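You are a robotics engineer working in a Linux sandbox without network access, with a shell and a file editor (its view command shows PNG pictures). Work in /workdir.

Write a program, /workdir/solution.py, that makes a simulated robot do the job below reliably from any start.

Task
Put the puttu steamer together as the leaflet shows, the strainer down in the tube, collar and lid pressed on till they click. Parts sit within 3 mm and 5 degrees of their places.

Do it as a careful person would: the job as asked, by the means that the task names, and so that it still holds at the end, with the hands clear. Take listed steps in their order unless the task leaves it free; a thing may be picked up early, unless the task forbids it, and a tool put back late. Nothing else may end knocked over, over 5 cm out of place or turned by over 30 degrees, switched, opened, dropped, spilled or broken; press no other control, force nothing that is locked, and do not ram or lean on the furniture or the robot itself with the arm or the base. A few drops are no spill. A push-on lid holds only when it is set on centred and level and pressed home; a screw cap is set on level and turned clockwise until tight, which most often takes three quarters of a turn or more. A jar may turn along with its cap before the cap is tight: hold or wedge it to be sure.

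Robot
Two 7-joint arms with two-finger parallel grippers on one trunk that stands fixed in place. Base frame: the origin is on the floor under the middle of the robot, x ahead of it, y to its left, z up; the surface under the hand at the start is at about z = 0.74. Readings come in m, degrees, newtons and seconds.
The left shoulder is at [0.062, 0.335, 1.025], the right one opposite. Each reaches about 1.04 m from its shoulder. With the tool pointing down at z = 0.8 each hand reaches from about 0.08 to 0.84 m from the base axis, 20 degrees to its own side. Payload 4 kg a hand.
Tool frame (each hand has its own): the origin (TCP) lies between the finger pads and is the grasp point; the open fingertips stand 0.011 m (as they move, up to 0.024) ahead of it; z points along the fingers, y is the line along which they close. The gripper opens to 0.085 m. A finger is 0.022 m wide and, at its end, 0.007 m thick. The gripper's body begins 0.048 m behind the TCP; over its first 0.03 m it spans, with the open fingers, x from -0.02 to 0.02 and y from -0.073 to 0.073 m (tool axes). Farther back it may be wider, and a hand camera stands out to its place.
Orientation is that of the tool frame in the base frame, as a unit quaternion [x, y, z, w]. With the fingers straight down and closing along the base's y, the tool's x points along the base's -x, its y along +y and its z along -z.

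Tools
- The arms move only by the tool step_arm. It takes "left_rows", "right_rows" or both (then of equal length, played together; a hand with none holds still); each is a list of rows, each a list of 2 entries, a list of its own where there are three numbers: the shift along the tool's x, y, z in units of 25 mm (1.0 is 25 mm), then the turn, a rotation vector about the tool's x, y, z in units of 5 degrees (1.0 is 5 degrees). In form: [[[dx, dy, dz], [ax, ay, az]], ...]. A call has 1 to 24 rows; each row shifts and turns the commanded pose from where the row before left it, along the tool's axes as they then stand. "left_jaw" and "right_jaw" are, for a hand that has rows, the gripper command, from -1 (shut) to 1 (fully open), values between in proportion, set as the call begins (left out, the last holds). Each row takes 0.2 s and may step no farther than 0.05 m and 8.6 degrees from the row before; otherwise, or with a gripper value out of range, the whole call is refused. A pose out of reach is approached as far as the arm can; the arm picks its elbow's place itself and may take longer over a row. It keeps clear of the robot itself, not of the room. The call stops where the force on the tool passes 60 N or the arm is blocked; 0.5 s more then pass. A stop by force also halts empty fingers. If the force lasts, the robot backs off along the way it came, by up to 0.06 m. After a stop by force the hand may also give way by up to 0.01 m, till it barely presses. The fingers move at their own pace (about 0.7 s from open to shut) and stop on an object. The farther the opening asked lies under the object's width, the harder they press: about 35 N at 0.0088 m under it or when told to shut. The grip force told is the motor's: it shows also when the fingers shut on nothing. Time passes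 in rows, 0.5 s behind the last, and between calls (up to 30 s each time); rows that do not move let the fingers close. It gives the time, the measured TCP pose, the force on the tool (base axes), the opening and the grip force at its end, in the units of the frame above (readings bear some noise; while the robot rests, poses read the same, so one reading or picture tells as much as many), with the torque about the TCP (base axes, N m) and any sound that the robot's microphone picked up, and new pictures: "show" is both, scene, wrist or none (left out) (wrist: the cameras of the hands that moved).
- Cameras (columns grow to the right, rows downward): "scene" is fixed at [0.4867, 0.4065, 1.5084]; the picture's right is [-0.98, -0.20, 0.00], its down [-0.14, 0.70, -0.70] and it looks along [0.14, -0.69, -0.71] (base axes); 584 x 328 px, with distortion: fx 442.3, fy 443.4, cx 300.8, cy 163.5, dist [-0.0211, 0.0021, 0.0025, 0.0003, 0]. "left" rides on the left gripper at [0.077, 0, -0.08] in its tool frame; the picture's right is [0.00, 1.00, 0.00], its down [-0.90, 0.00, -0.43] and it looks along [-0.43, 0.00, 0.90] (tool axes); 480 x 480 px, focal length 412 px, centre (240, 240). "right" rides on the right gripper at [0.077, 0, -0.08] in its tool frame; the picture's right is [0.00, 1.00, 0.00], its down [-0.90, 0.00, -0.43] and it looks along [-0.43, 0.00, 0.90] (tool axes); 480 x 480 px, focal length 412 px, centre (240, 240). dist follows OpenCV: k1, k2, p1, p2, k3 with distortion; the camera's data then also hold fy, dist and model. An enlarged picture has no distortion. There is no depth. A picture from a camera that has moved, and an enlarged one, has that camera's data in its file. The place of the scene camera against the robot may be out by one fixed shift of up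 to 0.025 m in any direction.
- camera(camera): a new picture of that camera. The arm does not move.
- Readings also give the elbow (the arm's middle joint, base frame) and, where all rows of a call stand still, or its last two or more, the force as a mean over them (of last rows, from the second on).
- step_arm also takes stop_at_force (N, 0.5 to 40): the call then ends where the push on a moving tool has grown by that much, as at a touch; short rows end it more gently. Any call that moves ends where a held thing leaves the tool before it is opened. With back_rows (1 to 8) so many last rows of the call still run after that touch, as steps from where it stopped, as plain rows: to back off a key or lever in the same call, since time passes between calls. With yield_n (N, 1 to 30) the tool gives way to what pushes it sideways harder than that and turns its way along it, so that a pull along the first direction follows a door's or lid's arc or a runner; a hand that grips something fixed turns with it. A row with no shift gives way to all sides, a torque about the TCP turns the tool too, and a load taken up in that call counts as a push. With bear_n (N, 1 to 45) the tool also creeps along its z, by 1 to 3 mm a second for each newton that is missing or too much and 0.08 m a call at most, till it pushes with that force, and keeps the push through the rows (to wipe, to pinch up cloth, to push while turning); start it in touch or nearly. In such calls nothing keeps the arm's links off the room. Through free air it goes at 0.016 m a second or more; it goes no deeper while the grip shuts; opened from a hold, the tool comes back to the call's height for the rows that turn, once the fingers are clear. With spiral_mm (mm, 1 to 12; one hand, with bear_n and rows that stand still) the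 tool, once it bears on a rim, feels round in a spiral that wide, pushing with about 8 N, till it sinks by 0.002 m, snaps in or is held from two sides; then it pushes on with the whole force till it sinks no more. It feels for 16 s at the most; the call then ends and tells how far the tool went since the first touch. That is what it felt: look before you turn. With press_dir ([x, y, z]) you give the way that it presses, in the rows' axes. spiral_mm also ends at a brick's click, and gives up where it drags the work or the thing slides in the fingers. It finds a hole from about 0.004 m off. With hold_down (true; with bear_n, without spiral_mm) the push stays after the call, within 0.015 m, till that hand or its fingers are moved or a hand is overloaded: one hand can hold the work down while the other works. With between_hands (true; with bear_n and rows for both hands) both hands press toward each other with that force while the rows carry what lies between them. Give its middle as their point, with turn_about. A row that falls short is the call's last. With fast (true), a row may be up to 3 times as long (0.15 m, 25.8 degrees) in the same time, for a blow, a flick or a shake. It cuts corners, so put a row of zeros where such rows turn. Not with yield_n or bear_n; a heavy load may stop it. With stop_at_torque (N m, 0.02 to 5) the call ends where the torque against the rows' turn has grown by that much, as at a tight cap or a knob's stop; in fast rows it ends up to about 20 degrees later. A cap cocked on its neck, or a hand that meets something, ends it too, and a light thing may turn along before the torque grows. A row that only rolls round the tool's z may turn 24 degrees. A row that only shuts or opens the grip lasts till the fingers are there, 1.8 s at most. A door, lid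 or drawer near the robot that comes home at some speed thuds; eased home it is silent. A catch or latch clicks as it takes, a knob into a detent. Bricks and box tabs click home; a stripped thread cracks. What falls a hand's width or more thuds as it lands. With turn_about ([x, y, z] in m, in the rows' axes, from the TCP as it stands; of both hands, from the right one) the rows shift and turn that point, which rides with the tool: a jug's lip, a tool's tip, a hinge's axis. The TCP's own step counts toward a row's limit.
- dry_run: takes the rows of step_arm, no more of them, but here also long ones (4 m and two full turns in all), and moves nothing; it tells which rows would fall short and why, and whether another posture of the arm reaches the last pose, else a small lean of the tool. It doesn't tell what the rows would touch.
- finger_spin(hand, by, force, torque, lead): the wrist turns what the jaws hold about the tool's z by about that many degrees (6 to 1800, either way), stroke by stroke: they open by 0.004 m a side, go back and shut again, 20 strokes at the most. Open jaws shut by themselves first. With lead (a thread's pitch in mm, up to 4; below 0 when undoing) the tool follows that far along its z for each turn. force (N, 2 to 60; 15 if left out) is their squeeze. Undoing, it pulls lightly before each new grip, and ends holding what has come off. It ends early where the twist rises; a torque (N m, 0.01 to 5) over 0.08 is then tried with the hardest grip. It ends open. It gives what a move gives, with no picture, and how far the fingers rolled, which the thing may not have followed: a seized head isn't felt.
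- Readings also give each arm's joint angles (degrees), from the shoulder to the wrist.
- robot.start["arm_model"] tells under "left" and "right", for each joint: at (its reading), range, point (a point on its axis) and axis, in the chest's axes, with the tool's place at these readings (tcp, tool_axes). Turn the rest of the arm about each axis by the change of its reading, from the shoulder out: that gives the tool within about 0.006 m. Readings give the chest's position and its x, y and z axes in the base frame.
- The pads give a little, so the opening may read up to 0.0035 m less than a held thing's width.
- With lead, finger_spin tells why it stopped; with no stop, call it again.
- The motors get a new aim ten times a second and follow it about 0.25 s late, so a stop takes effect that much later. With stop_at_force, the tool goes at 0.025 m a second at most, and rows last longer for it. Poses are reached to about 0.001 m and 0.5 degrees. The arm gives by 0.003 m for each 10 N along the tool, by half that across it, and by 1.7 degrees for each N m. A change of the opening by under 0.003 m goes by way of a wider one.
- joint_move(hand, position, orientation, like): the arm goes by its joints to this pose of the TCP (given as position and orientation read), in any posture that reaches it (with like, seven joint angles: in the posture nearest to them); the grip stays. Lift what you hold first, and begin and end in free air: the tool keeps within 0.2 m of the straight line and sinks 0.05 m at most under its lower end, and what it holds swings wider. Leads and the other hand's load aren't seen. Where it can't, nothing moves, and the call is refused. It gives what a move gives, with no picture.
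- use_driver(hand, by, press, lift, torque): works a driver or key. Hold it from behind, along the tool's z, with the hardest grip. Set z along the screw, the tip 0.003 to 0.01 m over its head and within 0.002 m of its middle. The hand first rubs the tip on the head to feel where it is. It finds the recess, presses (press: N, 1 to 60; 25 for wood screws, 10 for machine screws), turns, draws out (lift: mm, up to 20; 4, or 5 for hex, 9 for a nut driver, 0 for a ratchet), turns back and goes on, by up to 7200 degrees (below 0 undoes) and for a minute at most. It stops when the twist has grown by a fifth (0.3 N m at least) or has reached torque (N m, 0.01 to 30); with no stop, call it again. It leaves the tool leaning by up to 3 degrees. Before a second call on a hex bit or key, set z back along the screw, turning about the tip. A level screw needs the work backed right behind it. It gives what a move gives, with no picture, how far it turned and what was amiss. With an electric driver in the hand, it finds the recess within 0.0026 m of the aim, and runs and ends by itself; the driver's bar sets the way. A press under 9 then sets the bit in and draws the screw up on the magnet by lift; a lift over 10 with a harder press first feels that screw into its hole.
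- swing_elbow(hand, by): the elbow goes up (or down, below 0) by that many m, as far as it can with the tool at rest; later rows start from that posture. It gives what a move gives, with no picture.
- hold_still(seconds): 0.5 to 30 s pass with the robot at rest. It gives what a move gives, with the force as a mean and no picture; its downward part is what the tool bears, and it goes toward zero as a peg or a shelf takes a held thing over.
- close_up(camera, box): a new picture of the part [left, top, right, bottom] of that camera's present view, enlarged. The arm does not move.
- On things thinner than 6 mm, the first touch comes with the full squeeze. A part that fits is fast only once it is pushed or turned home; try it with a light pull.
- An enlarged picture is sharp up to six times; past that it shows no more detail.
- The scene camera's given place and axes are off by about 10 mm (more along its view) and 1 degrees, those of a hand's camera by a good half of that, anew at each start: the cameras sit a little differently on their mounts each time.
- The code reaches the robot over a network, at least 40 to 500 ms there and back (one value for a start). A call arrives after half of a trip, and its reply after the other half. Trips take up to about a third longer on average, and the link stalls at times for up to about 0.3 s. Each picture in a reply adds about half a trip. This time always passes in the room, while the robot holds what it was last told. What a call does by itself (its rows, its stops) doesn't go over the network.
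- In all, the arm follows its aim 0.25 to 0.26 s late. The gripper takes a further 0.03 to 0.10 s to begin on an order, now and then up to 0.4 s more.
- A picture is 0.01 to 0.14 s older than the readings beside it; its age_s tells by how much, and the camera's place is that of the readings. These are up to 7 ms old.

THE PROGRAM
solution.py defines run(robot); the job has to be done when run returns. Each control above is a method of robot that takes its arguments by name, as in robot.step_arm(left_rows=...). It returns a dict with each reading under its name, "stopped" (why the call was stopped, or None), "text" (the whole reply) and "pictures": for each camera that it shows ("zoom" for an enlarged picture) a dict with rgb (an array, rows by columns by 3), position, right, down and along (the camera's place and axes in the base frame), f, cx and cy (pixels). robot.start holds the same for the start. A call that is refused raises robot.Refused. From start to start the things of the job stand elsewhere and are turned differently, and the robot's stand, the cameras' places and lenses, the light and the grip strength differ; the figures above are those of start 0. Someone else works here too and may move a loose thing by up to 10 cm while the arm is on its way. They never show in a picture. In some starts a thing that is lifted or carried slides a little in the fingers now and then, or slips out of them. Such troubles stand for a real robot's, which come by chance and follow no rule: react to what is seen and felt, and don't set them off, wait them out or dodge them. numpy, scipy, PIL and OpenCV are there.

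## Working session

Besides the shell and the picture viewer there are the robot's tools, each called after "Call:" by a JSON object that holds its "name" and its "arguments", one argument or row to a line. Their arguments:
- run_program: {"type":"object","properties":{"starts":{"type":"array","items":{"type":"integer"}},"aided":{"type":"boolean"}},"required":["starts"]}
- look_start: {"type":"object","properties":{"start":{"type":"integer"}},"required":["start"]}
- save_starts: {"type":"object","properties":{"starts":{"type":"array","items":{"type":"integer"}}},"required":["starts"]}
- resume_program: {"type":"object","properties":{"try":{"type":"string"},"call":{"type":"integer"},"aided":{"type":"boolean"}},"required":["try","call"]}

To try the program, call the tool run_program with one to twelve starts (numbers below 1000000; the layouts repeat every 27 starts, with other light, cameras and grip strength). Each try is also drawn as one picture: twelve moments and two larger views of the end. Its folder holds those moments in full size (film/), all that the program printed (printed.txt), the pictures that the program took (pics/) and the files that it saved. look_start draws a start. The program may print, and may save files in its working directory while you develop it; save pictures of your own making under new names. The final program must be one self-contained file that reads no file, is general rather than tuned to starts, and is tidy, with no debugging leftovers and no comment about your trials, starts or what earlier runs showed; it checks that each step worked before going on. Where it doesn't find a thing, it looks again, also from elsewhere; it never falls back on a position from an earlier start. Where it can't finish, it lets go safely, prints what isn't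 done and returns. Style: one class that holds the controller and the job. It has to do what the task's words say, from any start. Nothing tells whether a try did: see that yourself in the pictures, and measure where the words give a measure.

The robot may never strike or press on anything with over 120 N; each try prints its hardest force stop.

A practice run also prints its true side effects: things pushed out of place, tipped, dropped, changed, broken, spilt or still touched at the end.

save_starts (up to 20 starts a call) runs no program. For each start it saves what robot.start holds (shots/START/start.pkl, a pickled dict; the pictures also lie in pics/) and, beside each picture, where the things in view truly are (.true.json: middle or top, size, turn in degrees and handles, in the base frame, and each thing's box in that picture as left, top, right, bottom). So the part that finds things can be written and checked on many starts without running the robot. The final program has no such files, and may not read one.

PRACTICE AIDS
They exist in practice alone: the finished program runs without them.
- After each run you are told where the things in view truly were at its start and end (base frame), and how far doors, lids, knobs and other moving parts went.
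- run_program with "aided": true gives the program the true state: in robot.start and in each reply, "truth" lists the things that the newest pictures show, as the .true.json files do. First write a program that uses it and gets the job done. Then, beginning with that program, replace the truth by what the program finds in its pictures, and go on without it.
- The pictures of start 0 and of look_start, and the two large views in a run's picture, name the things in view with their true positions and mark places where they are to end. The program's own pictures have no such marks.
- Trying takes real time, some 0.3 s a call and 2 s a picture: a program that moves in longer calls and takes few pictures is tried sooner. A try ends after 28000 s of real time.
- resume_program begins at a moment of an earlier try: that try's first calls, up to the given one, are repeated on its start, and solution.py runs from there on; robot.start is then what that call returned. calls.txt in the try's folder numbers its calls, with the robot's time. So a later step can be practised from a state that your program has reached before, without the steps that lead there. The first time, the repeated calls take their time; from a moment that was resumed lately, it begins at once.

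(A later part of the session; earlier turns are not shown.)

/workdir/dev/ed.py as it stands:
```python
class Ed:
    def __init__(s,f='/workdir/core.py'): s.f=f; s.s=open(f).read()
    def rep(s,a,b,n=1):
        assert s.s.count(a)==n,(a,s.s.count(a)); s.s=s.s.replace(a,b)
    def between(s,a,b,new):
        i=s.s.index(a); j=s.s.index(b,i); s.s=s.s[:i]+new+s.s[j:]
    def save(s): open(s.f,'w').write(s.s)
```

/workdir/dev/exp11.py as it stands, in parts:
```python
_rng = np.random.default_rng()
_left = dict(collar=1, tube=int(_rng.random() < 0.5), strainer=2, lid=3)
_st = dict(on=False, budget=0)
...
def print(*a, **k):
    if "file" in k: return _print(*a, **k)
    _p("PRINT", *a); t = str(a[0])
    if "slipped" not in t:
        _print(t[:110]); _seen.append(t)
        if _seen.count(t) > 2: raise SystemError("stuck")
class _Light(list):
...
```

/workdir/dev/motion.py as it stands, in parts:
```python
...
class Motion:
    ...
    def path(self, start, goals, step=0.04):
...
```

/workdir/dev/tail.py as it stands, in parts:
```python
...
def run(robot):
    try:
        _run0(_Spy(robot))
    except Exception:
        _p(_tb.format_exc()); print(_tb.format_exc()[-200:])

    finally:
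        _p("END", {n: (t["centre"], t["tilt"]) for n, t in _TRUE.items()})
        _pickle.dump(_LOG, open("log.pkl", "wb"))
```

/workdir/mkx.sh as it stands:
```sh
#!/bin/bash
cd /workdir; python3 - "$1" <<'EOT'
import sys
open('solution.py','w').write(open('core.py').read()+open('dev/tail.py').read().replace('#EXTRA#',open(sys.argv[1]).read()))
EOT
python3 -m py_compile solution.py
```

```bash
cd /workdir; python3 - <<'E'
import sys; sys.path.insert(0,'dev')
from ed import Ed
e=Ed()
e.rep('''((0.55, -0.36, 1.10), -30, 25)]''','''((0.55, -0.36, 1.10), -30, 25),
                 ((0.71, -0.33, 1.06), 15, 38), ((0.70, -0.04, 1.06), -30, 42)]''')
e.save()
E
grep -n "DROP\|PRINT\|search_counter\|plan\|inspect\|heard\|lower_in" runs/041_start1/dev.txt | cut -c1-190 | head -60
```

```text
30:     plan collar heading -45 lean 20 slant 0 set 17 
52:DROP collar [ 520.7 -189.6  902.3] pot [ 582.4 -171.8  739.6]
55:PRINT the collar slipped out of the fingers
59:     inspect collar None clicks 0 m [27 19] sh [ 54 100] 
109:     search_counter collar yaw 0 clutter 715 foot [ 416.  -205.5  763.6] tilt 180.0 | err [-1.   0.5 -0.4] tt 180 (2.1s)
110:     plan_lift collar [ 418.4 -207.9  759.4] heading -45 lean -45 back [0. 0. 1.] (2.3s)
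120:PRINT the collar slipped out of the fingers
126:     inspect collar None clicks 0 m [21 18] sh [ 61 100] 
176:     search_counter collar yaw 0 clutter 709 foot [ 427.3 -205.3  763.6] tilt 180.0 | err [-0.7  0.7 -0.4] tt 180 (2.0s)
177:     plan_lift collar [ 427.3 -207.6  759.1] heading -90 lean -30 back [ 0.  -0.5  0.9] (2.4s)
188:PRINT the collar could not be gripped
194:     inspect collar None clicks 0 m [-2 21] sh [ 85 100] 
244:     search_counter collar yaw 0 clutter 711 foot [ 478.2 -262.9  763.6] tilt 180.0 | err [-0.8  1.1 -0.4] tt 180 (2.3s)
245:     plan_lift collar [ 478.2 -264.5  758.3] heading -90 lean -20 back [0. 0. 1.] (2.8s)
255:     plan_landing None 
256:     plan_landing [399.3  54.  763.3] heading 0 lean -15 tilt 175 
315:     search_counter collar yaw 0 clutter 719 foot [401.5  53.6 763.6] tilt 180.0 | err [-0.5  0.6 -0.4] tt 180 (1.8s)
316:     plan_lift collar [400.6  56.9 759.4] heading 105 lean -45 back [0. 0. 1.] (3.6s)
327:     plan_landing [ 395.4 -288.5  775. ] heading -60 lean 65 tilt 69 
342:     plan collar heading -75 lean 10 slant 0 set 17 
348:     plan collar heading -75 lean 10 slant 0 set 17 
377:     lower_in collar short -0.1 
380:     inspect collar d=[ 0.6  0.2 -1. ] tilt 1.6 foot [ 582.3 -171.5  836.6] tilt 0.0 | err [ 0.3  1.5 -1.4] tt 0 clicks 0 m [98 94] sh [100 100] 
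385:[184] t=413.2  rows=12 bear_n=3 press_dir=[-0.09, -0.0, 1.0] p=[ 580.7 -172.5  882.9] F=[-1.8  0.   2.5] w=55.5  heard: snap
393:     inspect collar d=[ 0.7  0.2 -0.8] tilt 1.7 foot [ 582.4 -171.6  836.9] tilt 0.0 | err [-0.6  1.4 -1.1] tt 0 clicks 1 m [98 95] sh [100 100] 
394:     plan tube heading 0 lean 10 slant 0 set 17 
411:PRINT the tube slipped out of the fingers
415:     inspect tube None clicks 0 m [22 -5] sh [100 100] 
464:     search_counter tube yaw 79 clutter 718 foot [452.3 -73.3 768.7] tilt 90.0 | err [ 0.5  0.7 -0.3] tt 90 (10.5s)
465:     plan_lift tube [474.9  39.8 779.4] heading 79 lean -30 back [0. 0. 1.] (2.7s)
475:     plan_landing [ 393.8 -288.1  855.6] heading -60 lean 60 tilt 1 
485:     plan tube heading 0 lean 10 slant 0 set 17 
497:PRINT the tube slipped out of the fingers
502:     inspect tube None clicks 0 m [30  0] sh [100 100] 
551:     search_counter tube yaw 0 clutter 733 foot [ 402.2 -306.9  739.7] tilt 0.0 | err [-0.8  1.1  0.2] tt 0 (2.7s)
552:     plan tube heading 0 lean 10 slant 0 set 17 
567:DROP tube [ 401.5 -308.9  855.6] pot [ 582.4 -171.6  739.6]
568:[264] t=596.2  rows=2 jaw=0.69 p=[ 400.8 -309.4 1004.9] F=[ 0.4 -0.4 -0.4] w=72.0  heard: thud
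569:[265] t=598.0  rows=3 jaw=-1 p=[ 400.7 -309.4 1004.9] F=[-0.6 -0.5 -0.5] w=0.3  heard: thud
570:PRINT the tube slipped out of the fingers
575:     inspect tube None clicks 0 m [27 10] sh [100 100] 
624:PRINT the tube was not found
629:     inspect tube None clicks 0 m [18 22] sh [100 100] 
678:PRINT the tube was not found
683:     inspect tube None clicks 0 m [34 -3] sh [100 100] 
732:PRINT the tube was not found
740:    state = self.search_counter(name)
744:  File "solution.py", line 986, in search_counter
770:PRINT nt(setback)
```

```bash
cd /workdir; cp core.py dev/core_v042.py; sed -i 's/_seen.count(t) > 2/_seen.count(t) > 1/; s/_left = dict(collar=1, tube=int(_rng.random() < 0.5), strainer=2, lid=3)/_left = dict(collar=int(_rng.random() < 0.5), tube=int(_rng.random() < 0.3), strainer=1, lid=3)/' dev/exp11.py; sed -i 's/print(_tb.format_exc()\[-200:\])/_print(_tb.format_exc()[-60:])/' dev/tail.py; ./mkx.sh dev/exp11.py
```

```text
(no output)
```

Call:
{"name": "run_program", "arguments": {
  "starts": [2,9,10,11,12,13,15,16],
  "aided": true
}}

```text
start 2: the program ran to its end; ended at 324 s after 162 calls; force stops 0; side effects: puttu strainer on the floor; picture: runs/042_start2/film.png
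truly, at the start (base frame, m): round-bellied steamer pot middle [0.635, -0.259, 0.795], turned -89.0 degrees; steamer tube middle [0.623, -0.058, 0.817], turned 82.0 degrees; long-stemmed strainer middle [0.528, -0.081, 0.801], turned 125.0 degrees; red rubber collar middle [0.484, -0.434, 0.752], turned -57.0 degrees; black-knobbed steamer lid middle [0.704, -0.414, 0.759], turned 37.0 degrees; brass ball stem middle [0.624, 0.018, 0.779], turned 90.0 degrees; flat brass ring middle [0.604, 0.108, 0.747], turned -90.0 degrees; tall vase stem middle [0.644, 0.198, 0.785], turned 90.0 degrees; cotton wick middle [0.749, 0.074, 0.761], turned -176.0 degrees; cotton wick middle [0.749, 0.026, 0.761], turned -129.0 degrees; cotton wick middle [0.749, 0.122, 0.761], turned 137.0 degrees; pointed brass finial middle [0.579, 0.293, 0.772], turned 90.0 degrees; cotton wick middle [0.749, 0.17, 0.761], turned 90.0 degrees; steel wick tray middle [0.774, 0.098, 0.744], turned -90.0 degrees; cotton wick middle [0.799, 0.074, 0.761], turned 12.0 degrees; cotton wick middle [0.799, 0.026, 0.761], turned 59.0 degrees
truly, at the end (base frame, m): round-bellied steamer pot middle [0.635, -0.259, 0.795], turned -90.0 degrees; steamer tube middle [0.596, -0.24, 0.922], turned 91.0 degrees; long-stemmed strainer middle [0.304, -0.248, 0.016], turned -85.0 degrees; red rubber collar middle [0.596, -0.24, 0.85], turned -31.0 degrees; black-knobbed steamer lid middle [0.704, -0.414, 0.759], turned 37.0 degrees; brass ball stem middle [0.624, 0.018, 0.779], turned 90.0 degrees; cotton wick middle [0.749, 0.026, 0.761], turned -129.0 degrees; cotton wick middle [0.799, 0.026, 0.761], turned 59.0 degrees; cotton wick middle [0.749, 0.074, 0.761], turned -176.0 degrees; pointed brass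 finial middle [0.579, 0.293, 0.772], turned 90.0 degrees; cotton wick middle [0.799, 0.074, 0.761], turned 12.0 degrees; cotton wick middle [0.749, 0.122, 0.761], turned 137.0 degrees; steel wick tray middle [0.774, 0.098, 0.744], turned -90.0 degrees; flat brass ring middle [0.604, 0.108, 0.747], turned -90.0 degrees; cotton wick middle [0.799, 0.122, 0.761], turned -35.0 degrees; tall vase stem middle [0.644, 0.198, 0.785], turned 90.0 degrees
the strainer was not found
the strainer was not found
              ^^^^^^^^^^^^^^^^^^^^^^^^^^
SystemError: stuck

start 9: the program ran to its end; ended at 271 s after 114 calls; force stops 0; side effects: puttu strainer on the floor; picture: runs/042_start9/film.png
truly, at the start (base frame, m): round-bellied steamer pot middle [0.639, -0.202, 0.795], turned -89.0 degrees; steamer tube middle [0.611, -0.043, 0.817], turned -154.0 degrees; long-stemmed strainer middle [0.466, -0.096, 0.801], turned 38.0 degrees; red rubber collar middle [0.343, -0.263, 0.752], turned 78.0 degrees; black-knobbed steamer lid middle [0.573, -0.375, 0.759], turned -152.0 degrees; brass ball stem middle [0.574, 0.068, 0.779], turned 90.0 degrees; flat brass ring middle [0.554, 0.158, 0.747], turned -90.0 degrees; cotton wick middle [0.699, 0.076, 0.761], turned -129.0 degrees; cotton wick middle [0.699, 0.124, 0.761], turned -176.0 degrees; tall vase stem middle [0.594, 0.248, 0.785], turned 90.0 degrees; cotton wick middle [0.699, 0.172, 0.761], turned 137.0 degrees; cotton wick middle [0.749, 0.076, 0.761], turned 59.0 degrees; cotton wick middle [0.749, 0.124, 0.761], turned 12.0 degrees; steel wick tray middle [0.724, 0.148, 0.744], turned -90.0 degrees; cotton wick middle [0.699, 0.22, 0.761], turned 90.0 degrees; cotton wick middle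 [0.749, 0.172, 0.761], turned -35.0 degrees
truly, at the end (base frame, m): round-bellied steamer pot middle [0.638, -0.202, 0.795], turned -89.0 degrees; steamer tube middle [0.598, -0.183, 0.922], turned -138.0 degrees; long-stemmed strainer middle [0.458, -0.344, 0.016], turned -121.0 degrees; red rubber collar middle [0.599, -0.184, 0.85], turned -146.0 degrees; black-knobbed steamer lid middle [0.573, -0.375, 0.759], turned -152.0 degrees; pointed brass finial middle [0.529, 0.343, 0.772], turned 90.0 degrees; cotton wick middle [0.699, 0.076, 0.761], turned -129.0 degrees; cotton wick middle [0.749, 0.076, 0.761], turned 59.0 degrees; brass ball stem middle [0.574, 0.068, 0.779], turned 90.0 degrees; tall vase stem middle [0.594, 0.248, 0.785], turned 90.0 degrees; cotton wick middle [0.699, 0.124, 0.761], turned -176.0 degrees; cotton wick middle [0.749, 0.124, 0.761], turned 12.0 degrees; leaflet middle [0.912, -0.229, 0.873], turned -93.0 degrees; brass bell collar middle [0.544, 0.503, 0.75], turned -90.0 degrees; brass lamp foot middle [0.654, 0.373, 0.778], turned 90.0 degrees; steel wick tray middle [0.724, 0.148, 0.744], turned -90.0 degrees
the strainer was not found
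the strainer was not found
              ^^^^^^^^^^^^^^^^^^^^^^^^^^
SystemError: stuck

start 10: the program ran to its end; ended at 677 s after 265 calls; force stops 0; side effects: none; picture: runs/042_start10/film.png
truly, at the start (base frame, m): round-bellied steamer pot middle [0.625, -0.197, 0.795], turned -92.0 degrees; steamer tube middle [0.66, -0.037, 0.817], turned 129.0 degrees; long-stemmed strainer middle [0.335, -0.125, 0.801], turned -20.0 degrees; red rubber collar middle [0.516, -0.393, 0.752], turned 132.0 degrees; black-knobbed steamer lid middle [0.432, -0.259, 0.759], turned 20.0 degrees; brass ball stem middle [0.574, 0.068, 0.779], turned 90.0 degrees; flat brass ring middle [0.554, 0.158, 0.747], turned -90.0 degrees; cotton wick middle [0.699, 0.076, 0.761], turned -129.0 degrees; cotton wick middle [0.699, 0.124, 0.761], turned -176.0 degrees; tall vase stem middle [0.594, 0.248, 0.785], turned 90.0 degrees; cotton wick middle [0.749, 0.076, 0.761], turned 59.0 degrees; cotton wick middle [0.699, 0.172, 0.761], turned 137.0 degrees; cotton wick middle [0.749, 0.124, 0.761], turned 12.0 degrees; steel wick tray middle [0.724, 0.148, 0.744], turned -90.0 degrees; cotton wick middle [0.699, 0.22, 0.761], turned 90.0 degrees; cotton wick middle [0.749, 0.172, 0.761], turned -35.0 degrees
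truly, at the end (base frame, m): round-bellied steamer pot middle [0.624, -0.197, 0.795], turned -92.0 degrees; steamer tube middle [0.585, -0.176, 0.922], turned 142.0 degrees; red rubber collar middle [0.586, -0.176, 0.85], turned -179.0 degrees; black-knobbed steamer lid middle [0.585, -0.176, 1.005], turned 85.0 degrees; pointed brass finial middle [0.529, 0.343, 0.772], turned 90.0 degrees; tall vase stem middle [0.594, 0.248, 0.785], turned 90.0 degrees; brass lamp foot middle [0.654, 0.373, 0.778], turned 90.0 degrees; flat brass ring middle [0.554, 0.158, 0.747], turned -90.0 degrees; cotton wick middle [0.699, 0.22, 0.761], turned 90.0 degrees; cotton wick middle [0.699, 0.172, 0.761], turned 137.0 degrees; brass ball stem middle [0.574, 0.068, 0.779], turned 90.0 degrees; cotton wick middle [0.749, 0.22, 0.761], turned -82.0 degrees

start 11: the program ran to its end; ended at 1050 s after 451 calls; force stops 0; side effects: none; picture: runs/042_start11/film.png
truly, at the start (base frame, m): round-bellied steamer pot middle [0.598, -0.194, 0.795], turned -86.0 degrees; steamer tube middle [0.407, -0.004, 0.817], turned 144.0 degrees; long-stemmed strainer middle [0.584, -0.025, 0.801], turned -85.0 degrees; red rubber collar middle [0.4, -0.37, 0.752], turned 12.0 degrees; black-knobbed steamer lid middle [0.623, -0.377, 0.759], turned 100.0 degrees; brass ball stem middle [0.574, 0.068, 0.779], turned 90.0 degrees; flat brass ring middle [0.554, 0.158, 0.747], turned -90.0 degrees
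truly, at the end (base frame, m): round-bellied steamer pot middle [0.598, -0.195, 0.795], turned -85.0 degrees; steamer tube middle [0.557, -0.18, 0.922], turned 163.0 degrees; long-stemmed strainer middle [0.556, -0.179, 0.927], turned 176.0 degrees; red rubber collar middle [0.557, -0.18, 0.85], turned 119.0 degrees; black-knobbed steamer lid middle [0.557, -0.18, 1.005], turned 117.0 degrees; tall vase stem middle [0.594, 0.248, 0.785], turned 90.0 degrees; brass lamp foot middle [0.654, 0.373, 0.778], turned 90.0 degrees; flat brass ring middle [0.554, 0.158, 0.747], turned -90.0 degrees; cotton wick middle [0.699, 0.22, 0.761], turned 90.0 degrees; cotton wick middle [0.699, 0.172, 0.761], turned 137.0 degrees; brass ball stem middle [0.574, 0.068, 0.779], turned 90.0 degrees; cotton wick middle [0.749, 0.22, 0.761], turned -82.0 degrees
the strainer does not lie where it was seen

start 12: the program ran to its end; ended at 547 s after 226 calls; force stops 0; side effects: none; picture: runs/042_start12/film.png
truly, at the start (base frame, m): round-bellied steamer pot middle [0.624, -0.2, 0.795], turned -86.0 degrees; steamer tube middle [0.691, -0.055, 0.817], turned 89.0 degrees; long-stemmed strainer middle [0.561, -0.026, 0.801], turned -54.0 degrees; red rubber collar middle [0.369, -0.268, 0.752], turned -126.0 degrees; black-knobbed steamer lid middle [0.4, -0.125, 0.759], turned 139.0 degrees; brass ball stem middle [0.574, 0.068, 0.779], turned 90.0 degrees; flat brass ring middle [0.554, 0.158, 0.747], turned -90.0 degrees; tall vase stem middle [0.594, 0.248, 0.785], turned 90.0 degrees; cotton wick middle [0.699, 0.076, 0.761], turned -129.0 degrees; cotton wick middle [0.699, 0.124, 0.761], turned -176.0 degrees; cotton wick middle [0.699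, 0.172, 0.761], turned 137.0 degrees; pointed brass finial middle [0.529, 0.343, 0.772], turned 90.0 degrees
truly, at the end (base frame, m): round-bellied steamer pot middle [0.623, -0.2, 0.795], turned -86.0 degrees; steamer tube middle [0.582, -0.184, 0.922], turned 105.0 degrees; long-stemmed strainer middle [0.582, -0.184, 0.927], turned -38.0 degrees; red rubber collar middle [0.582, -0.184, 0.85], turned -20.0 degrees; black-knobbed steamer lid middle [0.321, -0.463, 0.76], turned 5.0 degrees; pointed brass finial middle [0.529, 0.343, 0.772], turned 90.0 degrees; cotton wick middle [0.699, 0.076, 0.761], turned -129.0 degrees; cotton wick middle [0.749, 0.076, 0.761], turned 59.0 degrees; brass ball stem middle [0.574, 0.068, 0.779], turned 90.0 degrees; leaflet middle [0.873, -0.229, 0.873], turned -90.0 degrees; tall vase stem middle [0.594, 0.248, 0.785], turned 90.0 degrees; cotton wick middle [0.699, 0.124, 0.761], turned -176.0 degrees; cotton wick middle [0.749, 0.124, 0.761], turned 12.0 degrees; brass lamp foot middle [0.654, 0.373, 0.778], turned 90.0 degrees; steel wick tray middle [0.724, 0.148, 0.744], turned -90.0 degrees; cotton wick middle [0.699, 0.172, 0.761], turned 137.0 degrees
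the lid was not found
the lid was not found
              ^^^^^^^^^^^^^^^^^^^^^^^^^^
SystemError: stuck

start 13: the program ran to its end; ended at 777 s after 324 calls; force stops 0; side effects: none; picture: runs/042_start13/film.png
truly, at the start (base frame, m): round-bellied steamer pot middle [0.592, -0.164, 0.795], turned -180.0 degrees; steamer tube middle [0.407, -0.08, 0.817], turned -86.0 degrees; long-stemmed strainer middle [0.529, 0.004, 0.801], turned 1.0 degrees; red rubber collar middle [0.406, -0.307, 0.752], turned 47.0 degrees; black-knobbed steamer lid middle [0.621, -0.348, 0.759], turned 84.0 degrees; brass ball stem middle [0.574, 0.068, 0.779], turned 90.0 degrees; flat brass ring middle [0.554, 0.158, 0.747], turned -90.0 degrees
truly, at the end (base frame, m): round-bellied steamer pot middle [0.592, -0.164, 0.795], turned -179.0 degrees; steamer tube middle [0.61, -0.125, 0.922], turned -65.0 degrees; long-stemmed strainer middle [0.611, -0.125, 0.927], turned -151.0 degrees; red rubber collar middle [0.611, -0.124, 0.85], turned -139.0 degrees; black-knobbed steamer lid middle [0.61, -0.125, 1.005], turned 27.0 degrees; tall vase stem middle [0.594, 0.248, 0.785], turned 90.0 degrees; brass lamp foot middle [0.654, 0.373, 0.778], turned 90.0 degrees; flat brass ring middle [0.554, 0.158, 0.747], turned -90.0 degrees; cotton wick middle [0.699, 0.22, 0.761], turned 90.0 degrees; cotton wick middle [0.699, 0.172, 0.761], turned 137.0 degrees; brass ball stem middle [0.574, 0.068, 0.779], turned 90.0 degrees; cotton wick middle [0.749, 0.22, 0.761], turned -82.0 degrees

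start 15: the program ran to its end; ended at 609 s after 267 calls; force stops 0; side effects: puttu lid is still touched; picture: runs/042_start15/film.png
truly, at the start (base frame, m): round-bellied steamer pot middle [0.602, -0.181, 0.795], turned -90.0 degrees; steamer tube middle [0.631, -0.024, 0.817], turned 166.0 degrees; long-stemmed strainer middle [0.398, -0.036, 0.801], turned -149.0 degrees; red rubber collar middle [0.669, -0.358, 0.752], turned -61.0 degrees; black-knobbed steamer lid middle [0.44, -0.396, 0.759], turned 63.0 degrees; brass ball stem middle [0.574, 0.068, 0.779], turned 90.0 degrees; flat brass ring middle [0.554, 0.158, 0.747], turned -90.0 degrees; tall vase stem middle [0.594, 0.248, 0.785], turned 90.0 degrees; cotton wick middle [0.699, 0.076, 0.761], turned -129.0 degrees; cotton wick middle [0.699, 0.124, 0.761], turned -176.0 degrees; cotton wick middle [0.699, 0.172, 0.761], turned 137.0 degrees; pointed brass finial middle [0.529, 0.343, 0.772], turned 90.0 degrees; cotton wick middle [0.699, 0.22, 0.761], turned 90.0 degrees
truly, at the end (base frame, m): round-bellied steamer pot middle [0.602, -0.181, 0.795], turned -90.0 degrees; steamer tube middle [0.562, -0.162, 0.922], turned -174.0 degrees; long-stemmed strainer middle [0.562, -0.163, 0.927], turned 145.0 degrees; red rubber collar middle [0.562, -0.162, 0.85], turned 11.0 degrees; pointed brass finial middle [0.529, 0.343, 0.772], turned 90.0 degrees; cotton wick middle [0.699, 0.076, 0.761], turned -129.0 degrees; cotton wick middle [0.749, 0.076, 0.761], turned 59.0 degrees; brass ball stem middle [0.574, 0.068, 0.779], turned 90.0 degrees; cotton wick middle [0.699, 0.124, 0.761], turned -176.0 degrees; tall vase stem middle [0.594, 0.248, 0.785], turned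 90.0 degrees; cotton wick middle [0.749, 0.124, 0.761], turned 12.0 degrees; steel wick tray middle [0.724, 0.148, 0.744], turned -90.0 degrees; brass lamp foot middle [0.654, 0.373, 0.778], turned 90.0 degrees; cotton wick middle [0.699, 0.172, 0.761], turned 137.0 degrees; leaflet middle [0.9, -0.248, 0.873], turned -97.0 degrees; cotton wick middle [0.749, 0.172, 0.761], turned -35.0 degrees
the lid was not found
the lid was not found
              ^^^^^^^^^^^^^^^^^^^^^^^^^^
SystemError: stuck

start 16: the program ran to its end; ended at 501 s after 206 calls; force stops 0; side effects: none; picture: runs/042_start16/film.png
truly, at the start (base frame, m): round-bellied steamer pot middle [0.608, -0.241, 0.795], turned -90.0 degrees; steamer tube middle [0.569, -0.092, 0.817], turned 40.0 degrees; long-stemmed strainer middle [0.483, 0.0, 0.801], turned 120.0 degrees; red rubber collar middle [0.391, -0.245, 0.752], turned 70.0 degrees; black-knobbed steamer lid middle [0.489, -0.446, 0.759], turned -41.0 degrees; brass ball stem middle [0.574, 0.018, 0.779], turned 90.0 degrees; flat brass ring middle [0.554, 0.108, 0.747], turned -90.0 degrees; tall vase stem middle [0.594, 0.198, 0.785], turned 90.0 degrees; cotton wick middle [0.699, 0.074, 0.761], turned -176.0 degrees; cotton wick middle [0.699, 0.026, 0.761], turned -129.0 degrees; cotton wick middle [0.699, 0.122, 0.761], turned 137.0 degrees; cotton wick middle [0.699, 0.17, 0.761], turned 90.0 degrees; steel wick tray middle [0.724, 0.098, 0.744], turned -90.0 degrees; cotton wick middle [0.749, 0.074, 0.761], turned 12.0 degrees; cotton wick middle [0.749, 0.026, 0.761], turned 59.0 degrees; cotton wick middle [0.749, 0.122, 0.761], turned -35.0 degrees
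truly, at the end (base frame, m): round-bellied steamer pot middle [0.609, -0.241, 0.795], turned -90.0 degrees; steamer tube middle [0.57, -0.221, 0.922], turned 53.0 degrees; long-stemmed strainer middle [0.569, -0.221, 0.927], turned 170.0 degrees; red rubber collar middle [0.569, -0.222, 0.85], turned 77.0 degrees; black-knobbed steamer lid middle [0.57, -0.221, 1.005], turned -24.0 degrees; tall vase stem middle [0.594, 0.198, 0.785], turned 90.0 degrees; brass lamp foot middle [0.654, 0.323, 0.778], turned 90.0 degrees; flat brass ring middle [0.554, 0.108, 0.747], turned -90.0 degrees; cotton wick middle [0.699, 0.17, 0.761], turned 90.0 degrees
```

```bash
cd /workdir; cp core.py solution.py; python3 dev/dsum.py 042
```

```text
042_start2 
   collar from -115,-192,909: s [-114,-193 t0] 
   strainer from -63,-11,1058: s !the strainer was not found !the strainer was not found TRACE TRACE
042_start9 
   strainer from -80,4,1061: s !the strainer was not found !the strainer was not found TRACE TRACE
042_start10 
   strainer from -126,6,1058: s [-114,38 t99] 
   lid from -47,-15,1049: s [-177,-38 t133] s [-14,-221 t0] 
   lid from -21,-197,856: s [-29,-224 t0] p
042_start11 s 
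   strainer from 29,153,827: s [41,185 t99] s [40,186 t99] !the strainer does not lie where it was seen [-115,149 t99] s [-101,146 t99] [-127,85 t99] s [-142,-96 t99] [-146,77 t99] s [81,-185 t0] 
   lid from -1,-2,1015: s p p
042_start12 
   strainer from 0,1,1013: s 
   lid from -118,22,1058: s [-136,47 t180] [-122,192 t133] 
   lid from -58,-17,1058: s !the lid was not found !the lid was not found TRACE TRACE
042_start13 
   collar from -61,-23,910: s [-237,-62 t0] 
   strainer from -71,54,1059: s [-150,116 t99] 
   lid from 12,-222,1022: s [-114,-171 t133] 
   lid from -57,-22,1058: s [-143,-48 t0] 
   lid from -29,-11,1036: s [-121,41 t133] p
042_start15 
   collar from 64,-208,909: s [54,-297 t0] 
   strainer from -17,-7,1028: s [-151,-126 t99] [-114,241 t99] 
   lid from -41,-13,1046: s !the lid was not found !the lid was not found TRACE TRACE
042_start16 
   collar from 0,-1,864: s p 
   strainer from -15,-5,1027: s [146,82 t99] s [149,89 t99] 
   lid from -81,-223,830: s [-99,-196 t0] 
   lid from 0,-0,1014: s p p
```

```bash
cd /workdir && ls && cmp core.py solution.py; wc -l core.py && sed -n 1,330p core.py
```

```text
__pycache__
core.py
dev
mk.sh
mkx.sh
pics
runs
shots
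solution.py
start0
1354 core.py
"""Puts a puttu steamer together: collar on the pot, tube in the collar, strainer in the tube, lid on top.

The right arm works alone and is guided by its hand camera. All parts are round, so each is found by
fitting its circular edges. A pose is a pair (position, axes) in the base frame; a part's position is
the middle of its foot. Lengths are in metres.
"""
from itertools import product

import cv2
import numpy as np
from scipy.spatial.distance import cdist
from scipy.spatial.transform import Rotation

UP = np.array([0.0, 0.0, 1.0])
LEVEL = np.eye(3)
STILL = [[0, 0, 0], [0, 0, 0]]
FULL_OPENING = 0.085
CAMERA_PLACE = np.array([0.077, 0.0, -0.08])
CAMERA_AXES = Rotation.from_euler("ZX", [90, -25.55], degrees=True).as_matrix()
MIDDLE = np.array([0.50, -0.25, 1.10])
MIDDLE_POSE = MIDDLE, Rotation.from_euler("ZYZ", [0, 165, 180], degrees=True).as_matrix()
LEFT_REST = np.array([0.48, 0.36, 1.08])
EASY_POSTURE = [45, 10, 45, 90, -6, 68, 0]
LEAST_ELBOW_BEND = 12
ELBOW_ROOM = 0.105
LOOKOUTS = [((0.50, -0.28, 1.10), 0, 15), ((0.56, -0.08, 1.10), 50, 28),
            ((0.64, -0.30, 1.08), -45, 28), ((0.45, -0.15, 1.08), -80, 5)]
MORE_LOOKOUTS = [((0.42, -0.33, 1.10), -20, 8), ((0.44, -0.02, 1.10), 20, 15),
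                 ((0.66, 0.08, 1.06), 30, 35), ((0.68, -0.14, 1.10), 0, 32), ((0.55, -0.36, 1.10), -30, 25),
                 ((0.71, -0.33, 1.06), 15, 38), ((0.70, -0.04, 1.06), -30, 42)]

# edges: (profile as (radius, height) points, +1 outline or -1 hole, +1 brighter or -1 darker inside, channel)
# body: the cylinders (radius, bottom, top) that make up the part
# on, seat: what carries it and how high over the counter its foot then is
# width, tips, opening: how wide it is where the pads take it, the fingertips' height there and their opening before
# span: the opening that puts both fingertips on its top; leans: how far the hand may lean while it sets the part in
# swings: whether it can tip in the pads
# rests: (tilt, height of its middle) for each way that it can lie; settles: the tilt from which it falls back upright
# across: (width, heights along its axis, slant of the pads to that axis as a sine) for taking it from any side
PARTS = {
    "pot": dict(
        edges=[([(0.039, 0.110)], 1, 0, "grey"), ([(0.0323, 0.110)], 1, 0, "grey")],
        body=[(0.076, 0, 0.060), (0.068, 0.060, 0.075), (0.056, 0.075, 0.090), (0.040, 0.090, 0.110)], seat=0.0),
    "collar": dict(
        edges=[([(0.0389, 0.023), (0.0386, 0.012)], 1, 1, "red"), ([(0.023, 0.021), (0.0236, 0.0)], -1, -1, "red")],
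        body=[(0.032, 0, 0.012), (0.039, 0.012, 0.024)], on="pot", seat=0.098, clicks=True,
        width=0.078, tips=0.013, opening=0.085, span=0.055, leans=55, swings=True,
        rests=[(180, 0.012), (90, 0.039)], settles=75, across=(0.078, [0.018], 0.05)),
    "tube": dict(
        edges=[([(0.029, 0.155)], 1, 1, "grey"), ([(0.0272, 0.155)], 1, -1, "grey")],
        body=[(0.023, 0, 0.018), (0.029, 0.018, 0.155)], on="collar", seat=0.1045, clicks=False,
        width=0.058, tips=0.128, opening=0.080, span=0.049, leans=45, swings=False,
        rests=[(90, 0.029)], settles=4, across=(0.058, [0.135, 0.11, 0.085, 0.06, 0.035], 0.05)),
    "strainer": dict(
        edges=[([(0.0252, 0.0026)], 1, 1, "grey"), ([(0.0068, 0.1196), (0.0068, 0.107)], 1, 0, "grey")],
        body=[(0.025, 0, 0.003), (0.0027, 0.003, 0.106), (0.007, 0.106, 0.122)], on="tube", seat=0.126, clicks=False,
        width=0.014, tips=0.108, opening=0.045, span=0.0, leans=20, swings=True,
        rests=[(99, 0.016)], settles=8, across=(0.0054, [0.08, 0.06, 0.04, 0.025], 0.05)),
    "lid": dict(
        edges=[([(0.0302, 0.015), (0.0318, 0.001)], 1, 0, "grey"), ([(0.0112, 0.036), (0.0112, 0.027)], 1, -1, "grey")],
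        body=[(0.0315, 0, 0.015), (0.011, 0.026, 0.039)], on="tube", seat=0.2455, clicks=True,
        width=0.022, tips=0.023, opening=0.050, span=0.0, leans=55, swings=True,
        rests=[(133, 0.020), (180, 0.0195)], settles=50, across=(0.062, [0.007], 1)),
}
STEPS = ["collar", "tube", "strainer", "lid"]
ATTEMPTS = 10
LIGHT_PUSH = 3


class Setback(Exception):
    """A step did not work and has to begin again."""


def turn(vector):
    return cv2.Rodrigues(np.asarray(vector, float))[0]


def turn_between(a, b):
    return Rotation.from_matrix(b @ a.T).as_rotvec()


def hand_axes(heading, lean):
    """The tool's axes with the camera on top and the fingers leaning from straight down toward the heading."""
    return Rotation.from_euler("ZYZ", [heading, 180 - lean, 180], degrees=True).as_matrix()


def heading_of(axes):
    return np.degrees(np.arctan2(axes[0, 1], -axes[1, 1]))


def lean_of(axes):
    return np.degrees(np.arctan2(axes[2, 0], -axes[2, 2]))


def tilt_of(axes):
    return np.degrees(np.arccos(np.clip(axes[2, 2], -1, 1)))


def height_of(name):
    return PARTS[name]["body"][-1][2]


def fingertip(opening):
    """How far the fingertips stand ahead of the TCP."""
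    return np.sqrt(0.057 ** 2 - max(opening / 2 - 0.005, 0) ** 2) - 0.033


def jaw_for(opening):
    return float(np.clip(2 * opening / FULL_OPENING - 1, -1, 1))


def hand_balls(opening):
    """Balls (x, y, z, radius) in the tool frame that together cover the hand and wrist."""
    balls = [(0, 0, -0.09, 0.044), (0, 0, -0.14, 0.047), (0, 0, -0.20, 0.048), (0, 0, -0.26, 0.048),
             (0.083, 0, -0.09, 0.022), (-0.045, 0, -0.095, 0.026)]
    for side in (-1, 1):
        balls += [(x, side * (opening / 2 + 0.004), fingertip(opening) - back, 0.0065)
                  for x in (-0.0055, 0.0055) for back in (0.0055, 0.018)]
        balls += [(0, side * (opening / 2 + 0.011), -0.025, 0.016), (0, side * (0.03 + opening / 4), -0.06, 0.023),
                  (0.06, side * 0.025, -0.145, 0.028)]
    return np.array(balls)


def part_balls(name, pose):
    """Points on the part's body, as balls of no size."""
    profile = [(radius, z) for radius, bottom, top in PARTS[name]["body"]
               for z in np.r_[np.arange(bottom, top, 0.03), top]]
    return np.pad(circles(profile, 12).reshape(-1, 3) @ pose[1].T + pose[0], ((0, 0), (0, 1)))


def cylinders(name, foot):
    """The upright part as cylinders (x, y, radius, bottom, top)."""
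    return [(foot[0], foot[1], radius, foot[2] + bottom, foot[2] + top) for radius, bottom, top in PARTS[name]["body"]]


def distances(points, things, farthest=0.1):
    """How far each point is from the nearest of the upright cylinders; below zero within one."""
    low, high = points.min(0) - farthest, points.max(0) + farthest
    middle, radius, top = things[:, :2], things[:, 2:3], things[:, 4]
    things = things[(top > low[2]) & ((middle + radius > low[:2]) & (middle - radius < high[:2])).all(1)]
    side = cdist(points[:, :2], things[:, :2]) - things[:, 2]
    over = np.maximum(points[:, 2:] - things[:, 4], things[:, 3] - points[:, 2:])
    return np.where((side > 0) & (over > 0), np.hypot(side, over), np.maximum(side, over)).min(1, initial=farthest)


def seen_from(frame, pose):
    return frame[1].T @ (pose[0] - frame[0]), frame[1].T @ pose[1]


def touch_pose(point, axes, opening):
    """The hand's pose that has the fingertips on the vertical through the point, their lower edge at its height."""
    return point + 0.011 * abs(axes[2, 0]) * UP - axes[:, 2] * fingertip(opening), axes


def pinch_pose(point, axes, width):
    """The hand's pose that has the pads on the vertical through the point, their lower edge at its height."""
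    return touch_pose(point, axes, width)[0] + 0.008 * axes[:, 2] * (1, 1, 0), axes


def grasp_pose(name, foot, axes):
    return pinch_pose(foot + PARTS[name]["tips"] * UP, axes, PARTS[name]["width"])


def straight_path(start, goals, step):
    poses = [start]
    for position, axes in goals:
        p0, axes0 = poses[-1]
        spin = turn_between(axes0, axes)
        n = int(max(np.linalg.norm(position - p0) / step, np.degrees(np.linalg.norm(spin)) / 8)) + 1
        poses += [(p0 + (position - p0) * k / n, turn(spin * k / n) @ axes0) for k in range(1, n + 1)]
    return poses


def ways_between(start, goal):
    """Yields gaps to keep and waypoints to try: first ways over the top, then ways that rise round the sides."""
    halfway = ((start[0] + goal[0]) / 2, turn(turn_between(start[1], goal[1]) / 2) @ start[1])
    ahead = turn(-np.radians(heading_of(goal[1])) * UP) @ goal[1]
    detours = [halfway, ((halfway[0] + MIDDLE) / 2, halfway[1]), (MIDDLE, ahead), MIDDLE_POSE]
    levels = max(start[0][2], goal[0][2]) + np.arange(0, 0.25, 0.04)
    upright = sorted(product((1, 0.5, 0), repeat=2), key=sum, reverse=True)
    for gap, z, (lift, drop), (place, axes) in product((0.025, 0.01), levels, upright, detours):
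        yield gap, [(start[0] + lift * (z - start[0][2]) * UP, start[1]), (np.r_[place[:2], z], axes),
                    (goal[0] + drop * (z - goal[0][2]) * UP, goal[1]), goal]
    random = np.random.default_rng(0)
    for gap in np.linspace(0.025, 0.008, 1000):
        steps = random.uniform((-0.15, -0.15, 0), (0.04, 0.15, 0.1), (3, 3)) * random.uniform(0.1, 1, (3, 1))
        out, aside, back = steps + np.outer(0.6 * np.hypot(*steps[:, :2].T), UP)
        nudged = start[0] + np.r_[random.uniform(-0.03, 0.03, 2), 0]
        yield gap, [(nudged, start[1]), (nudged + out, start[1]), (halfway[0] + (out + back) / 2 + aside, halfway[1]),
                    (goal[0] + back, goal[1]), goal]


def rows_along(poses):
    return [[(a0.T @ (p1 - p0) / 0.025).tolist(), (np.degrees(a0.T @ turn_between(a0, a1)) / 5).tolist()]
            for (p0, a0), (p1, a1) in zip(poses, poses[1:])]


def project(view, points):
    x = (points - view["place"]) @ view["axes"]
    return view["centre"] + view["f"] * x[..., :2] / np.maximum(x[..., 2:], 1e-3)


def sample(image, pixels):
    at = pixels.reshape(len(pixels), -1, 2).astype(np.float32)
    values = cv2.remap(image, at, None, cv2.INTER_LINEAR, borderMode=cv2.BORDER_REPLICATE)
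    return values.reshape(pixels.shape[:-1] + image.shape[2:])


def slope_across(image, pixels, direction):
    return (sample(image, pixels - 0.75 * direction) - sample(image, pixels + 0.75 * direction)) / 1.5


def edge_merit(image, pixels, normals, polarity):
    """Near 1 where an edge with that normal lies within a pixel, near 0 or below elsewhere."""
    normals = normals[..., None, :]
    line = pixels[..., None, :] + np.array([[-0.8], [0], [0.8]]) * normals
    across, along = slope_across(image, line, normals), slope_across(image, line, normals[..., ::-1] * (1, -1))
    if polarity:
        across = (across * polarity).clip(0)
    return ((across ** 2 - 2 * along ** 2) / (across ** 2 + along ** 2 + 4)).max(-1)


def blank_out(view, points):
    """Marks the picture as hidden behind the convex thing with these corners."""
    hull = cv2.convexHull(project(view, points).clip(-5000, 5000).round().astype(np.int32))
    view["free"] = cv2.fillConvexPoly(view["free"].copy(), hull, 0)


def blank_part(view, name, pose):
    for radius, bottom, top in PARTS[name]["body"]:
        rims = circles([(radius + 0.003, bottom), (radius + 0.003, top)], 24).reshape(-1, 3)
        blank_out(view, rims @ pose[1].T + pose[0])


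def circles(profile, count):
    angle = np.linspace(0, 2 * np.pi, count, endpoint=False)
    return np.array([np.column_stack([r * np.cos(angle), r * np.sin(angle), np.full(count, z)]) for r, z in profile])


def outline(view, edge, pose):
    """The points of an edge in the part's frame, their pixels and their outward normals in the picture."""
    profile, side = edge[:2]
    local = circles(profile, int(np.clip(profile[0][0] * 3000, 32, 96)))
    pixels = project(view, local @ pose[1].T + pose[0])
    normals = (np.roll(pixels[0], -1, 0) - np.roll(pixels[0], 1, 0))[:, ::-1] * (1, -1)
    normals /= np.linalg.norm(normals, axis=1, keepdims=True).clip(1e-9)
    normals *= np.sign(((pixels[0] - pixels[0].mean(0)) * normals).sum())
    outermost = np.argmax(side * (pixels * normals).sum(2), 0), np.arange(len(normals))
    return local[outermost], pixels[outermost], normals


def trace(view, name, pose, reach):
    """Looks for the part's edges within reach pixels of where the pose puts them."""
    found = []
    for edge in PARTS[name]["edges"]:
        local, pixels, normals = outline(view, edge, pose)
        shifts = np.arange(-reach - 0.5, reach + 0.51, 0.5)
        slope = slope_across(view[edge[3]], pixels[:, None] + shifts[:, None] * normals[:, None], normals[:, None])
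        slope = slope * edge[2] if edge[2] else abs(slope)
        left, mid, right = slope[:, :-2], slope[:, 1:-1], slope[:, 2:]
        merit = np.sqrt(mid.clip(0)) * (1 - 0.6 * (shifts[1:-1] / (reach + 0.5)) ** 2)
        merit *= (mid >= left) & (mid > right) & (mid > 1.5)
        best = np.arange(len(pixels)), merit.argmax(1)
        shift = shifts[1:-1][best[1]] + 0.25 * (left - right)[best] / np.minimum((left - 2 * mid + right)[best], -1e-6)
        good = (merit[best] > 0) & (sample(view["free"], pixels) > 0)
        found.append((local[good], (pixels + shift[:, None] * normals)[good], normals[good]))
    return [np.concatenate(column) for column in zip(*found)]


def misfit(view, traced, pose):
    """The traced edges' distances from the model in pixels, their change per shift of a point, and the points."""
    local, pixels, normals = traced
    points = local @ pose[1].T + pose[0]
    x = (points - view["place"]) @ view["axes"]
    change = np.column_stack([normals, -(normals * x[:, :2]).sum(1) / x[:, 2]]) * view["f"] / x[:, 2:]
    return ((pixels - project(view, points)) * normals).sum(1), change @ view["axes"].T, points


def fit(view, name, pose, off=0.004, rise=0.001, tilt=1e-4):
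    """Fits the part to the picture; off, rise and tilt are how far its place, height and axis may be wrong."""
    prior = 1 / np.array([0.02, 0.02, rise, tilt, tilt, 1e-4]) ** 2
    pivot = PARTS[name]["edges"][0][0][0][1] * UP
    widest = max(off * view["f"] / np.linalg.norm(pose[0] + pivot - view["place"]), 5)
    moved = np.zeros(6)
    for reach in np.round(2 * np.maximum(widest * 0.65 ** np.arange(np.log(widest) / 0.43 + 1), 1.5)) / 2:
        traced = trace(view, name, pose, reach)
        for _ in range(3):
            distance, change, points = misfit(view, traced, pose)
            centre = pose[0] + pose[1] @ pivot
            jacobian = np.c_[change, np.cross(points - centre, change)]
            weighted = jacobian.T / (1 + (distance / (0.35 * reach)) ** 2) ** 2
            step = np.linalg.solve(weighted @ jacobian + np.diag(prior), weighted @ distance - prior * moved)
            moved += step
            axes = turn(step[3:]) @ pose[1]
            pose = (centre + step[:3] - axes @ pivot, axes)
    merits, shown = [], []
    for edge in PARTS[name]["edges"]:
        _, pixels, normals = outline(view, edge, pose)
        seen = sample(view["free"], pixels) > 0
        merits.append(edge_merit(view[edge[3]], pixels, normals, edge[2])[seen].mean() if seen.sum() > 5 else 0.0)
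        shown.append(seen.mean())
    return dict(name=name, view=view, pose=pose, traced=traced, merits=np.array(merits), shown=np.array(shown))


def ring_places(view, name, level, near, within, count):
    """The likeliest places of the upright part whose foot is at the given level, from its widest edges."""
    edges = PARTS[name]["edges"]
    radius, height = np.mean(edges[0][0], 0)
    radii = [radius] + [e[0][0][0] for e in edges[1:] if abs(e[0][0][1] - height) < 0.005]
    cell = max((view["place"][2] - level - height) / view["f"], 0.0005)
    span = int((within + radius) / cell) + 6
    to_world = np.array([[cell, 0, near[0] - span * cell], [0, cell, near[1] - span * cell], [0, 0, level + height]])
    lens = np.array([[view["f"], 0, view["centre"][0]], [0, view["f"], view["centre"][1]], [0, 0, 1]])
    warp = lens @ view["axes"].T @ (to_world - np.outer(view["place"], UP))
    flat, free = (cv2.warpPerspective(image, warp, (2 * span + 1,) * 2, flags=cv2.INTER_LINEAR | cv2.WARP_INVERSE_MAP)
                  for image in (view[edges[0][3]], view["free"]))
    flat, free = cv2.GaussianBlur(flat, (0, 0), 0.6), cv2.erode(free, None).astype(np.float32)
    gx, gy = cv2.Sobel(flat, -1, 1, 0) / 8, cv2.Sobel(flat, -1, 0, 1) / 8
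    weight = free / (gx ** 2 + gy ** 2 + 4)
    k = np.arange(-int(radius / cell) - 4, int(radius / cell) + 5)
    offset = k + 1j * k[:, None]
    ring = sum(np.exp(-0.5 * (abs(offset) - r / cell) ** 2) for r in radii)
    doubled = ring * np.exp(2j * np.angle(offset))
    pairs = [((gx ** 2 - gy ** 2) * weight, doubled.real), (2 * gx * gy * weight, doubled.imag), (free, ring)]
    cosine, sine, cover = (cv2.filter2D(field, -1, kernel.astype(np.float32), borderType=cv2.BORDER_CONSTANT)
                           for field, kernel in pairs)
    score = (cosine + sine) / np.maximum(cover, 0.6 * ring.sum())
    score *= cv2.circle(np.zeros_like(score), (span, span), int(within / cell), 1, -1)
    places = []
    for _ in range(count):
```

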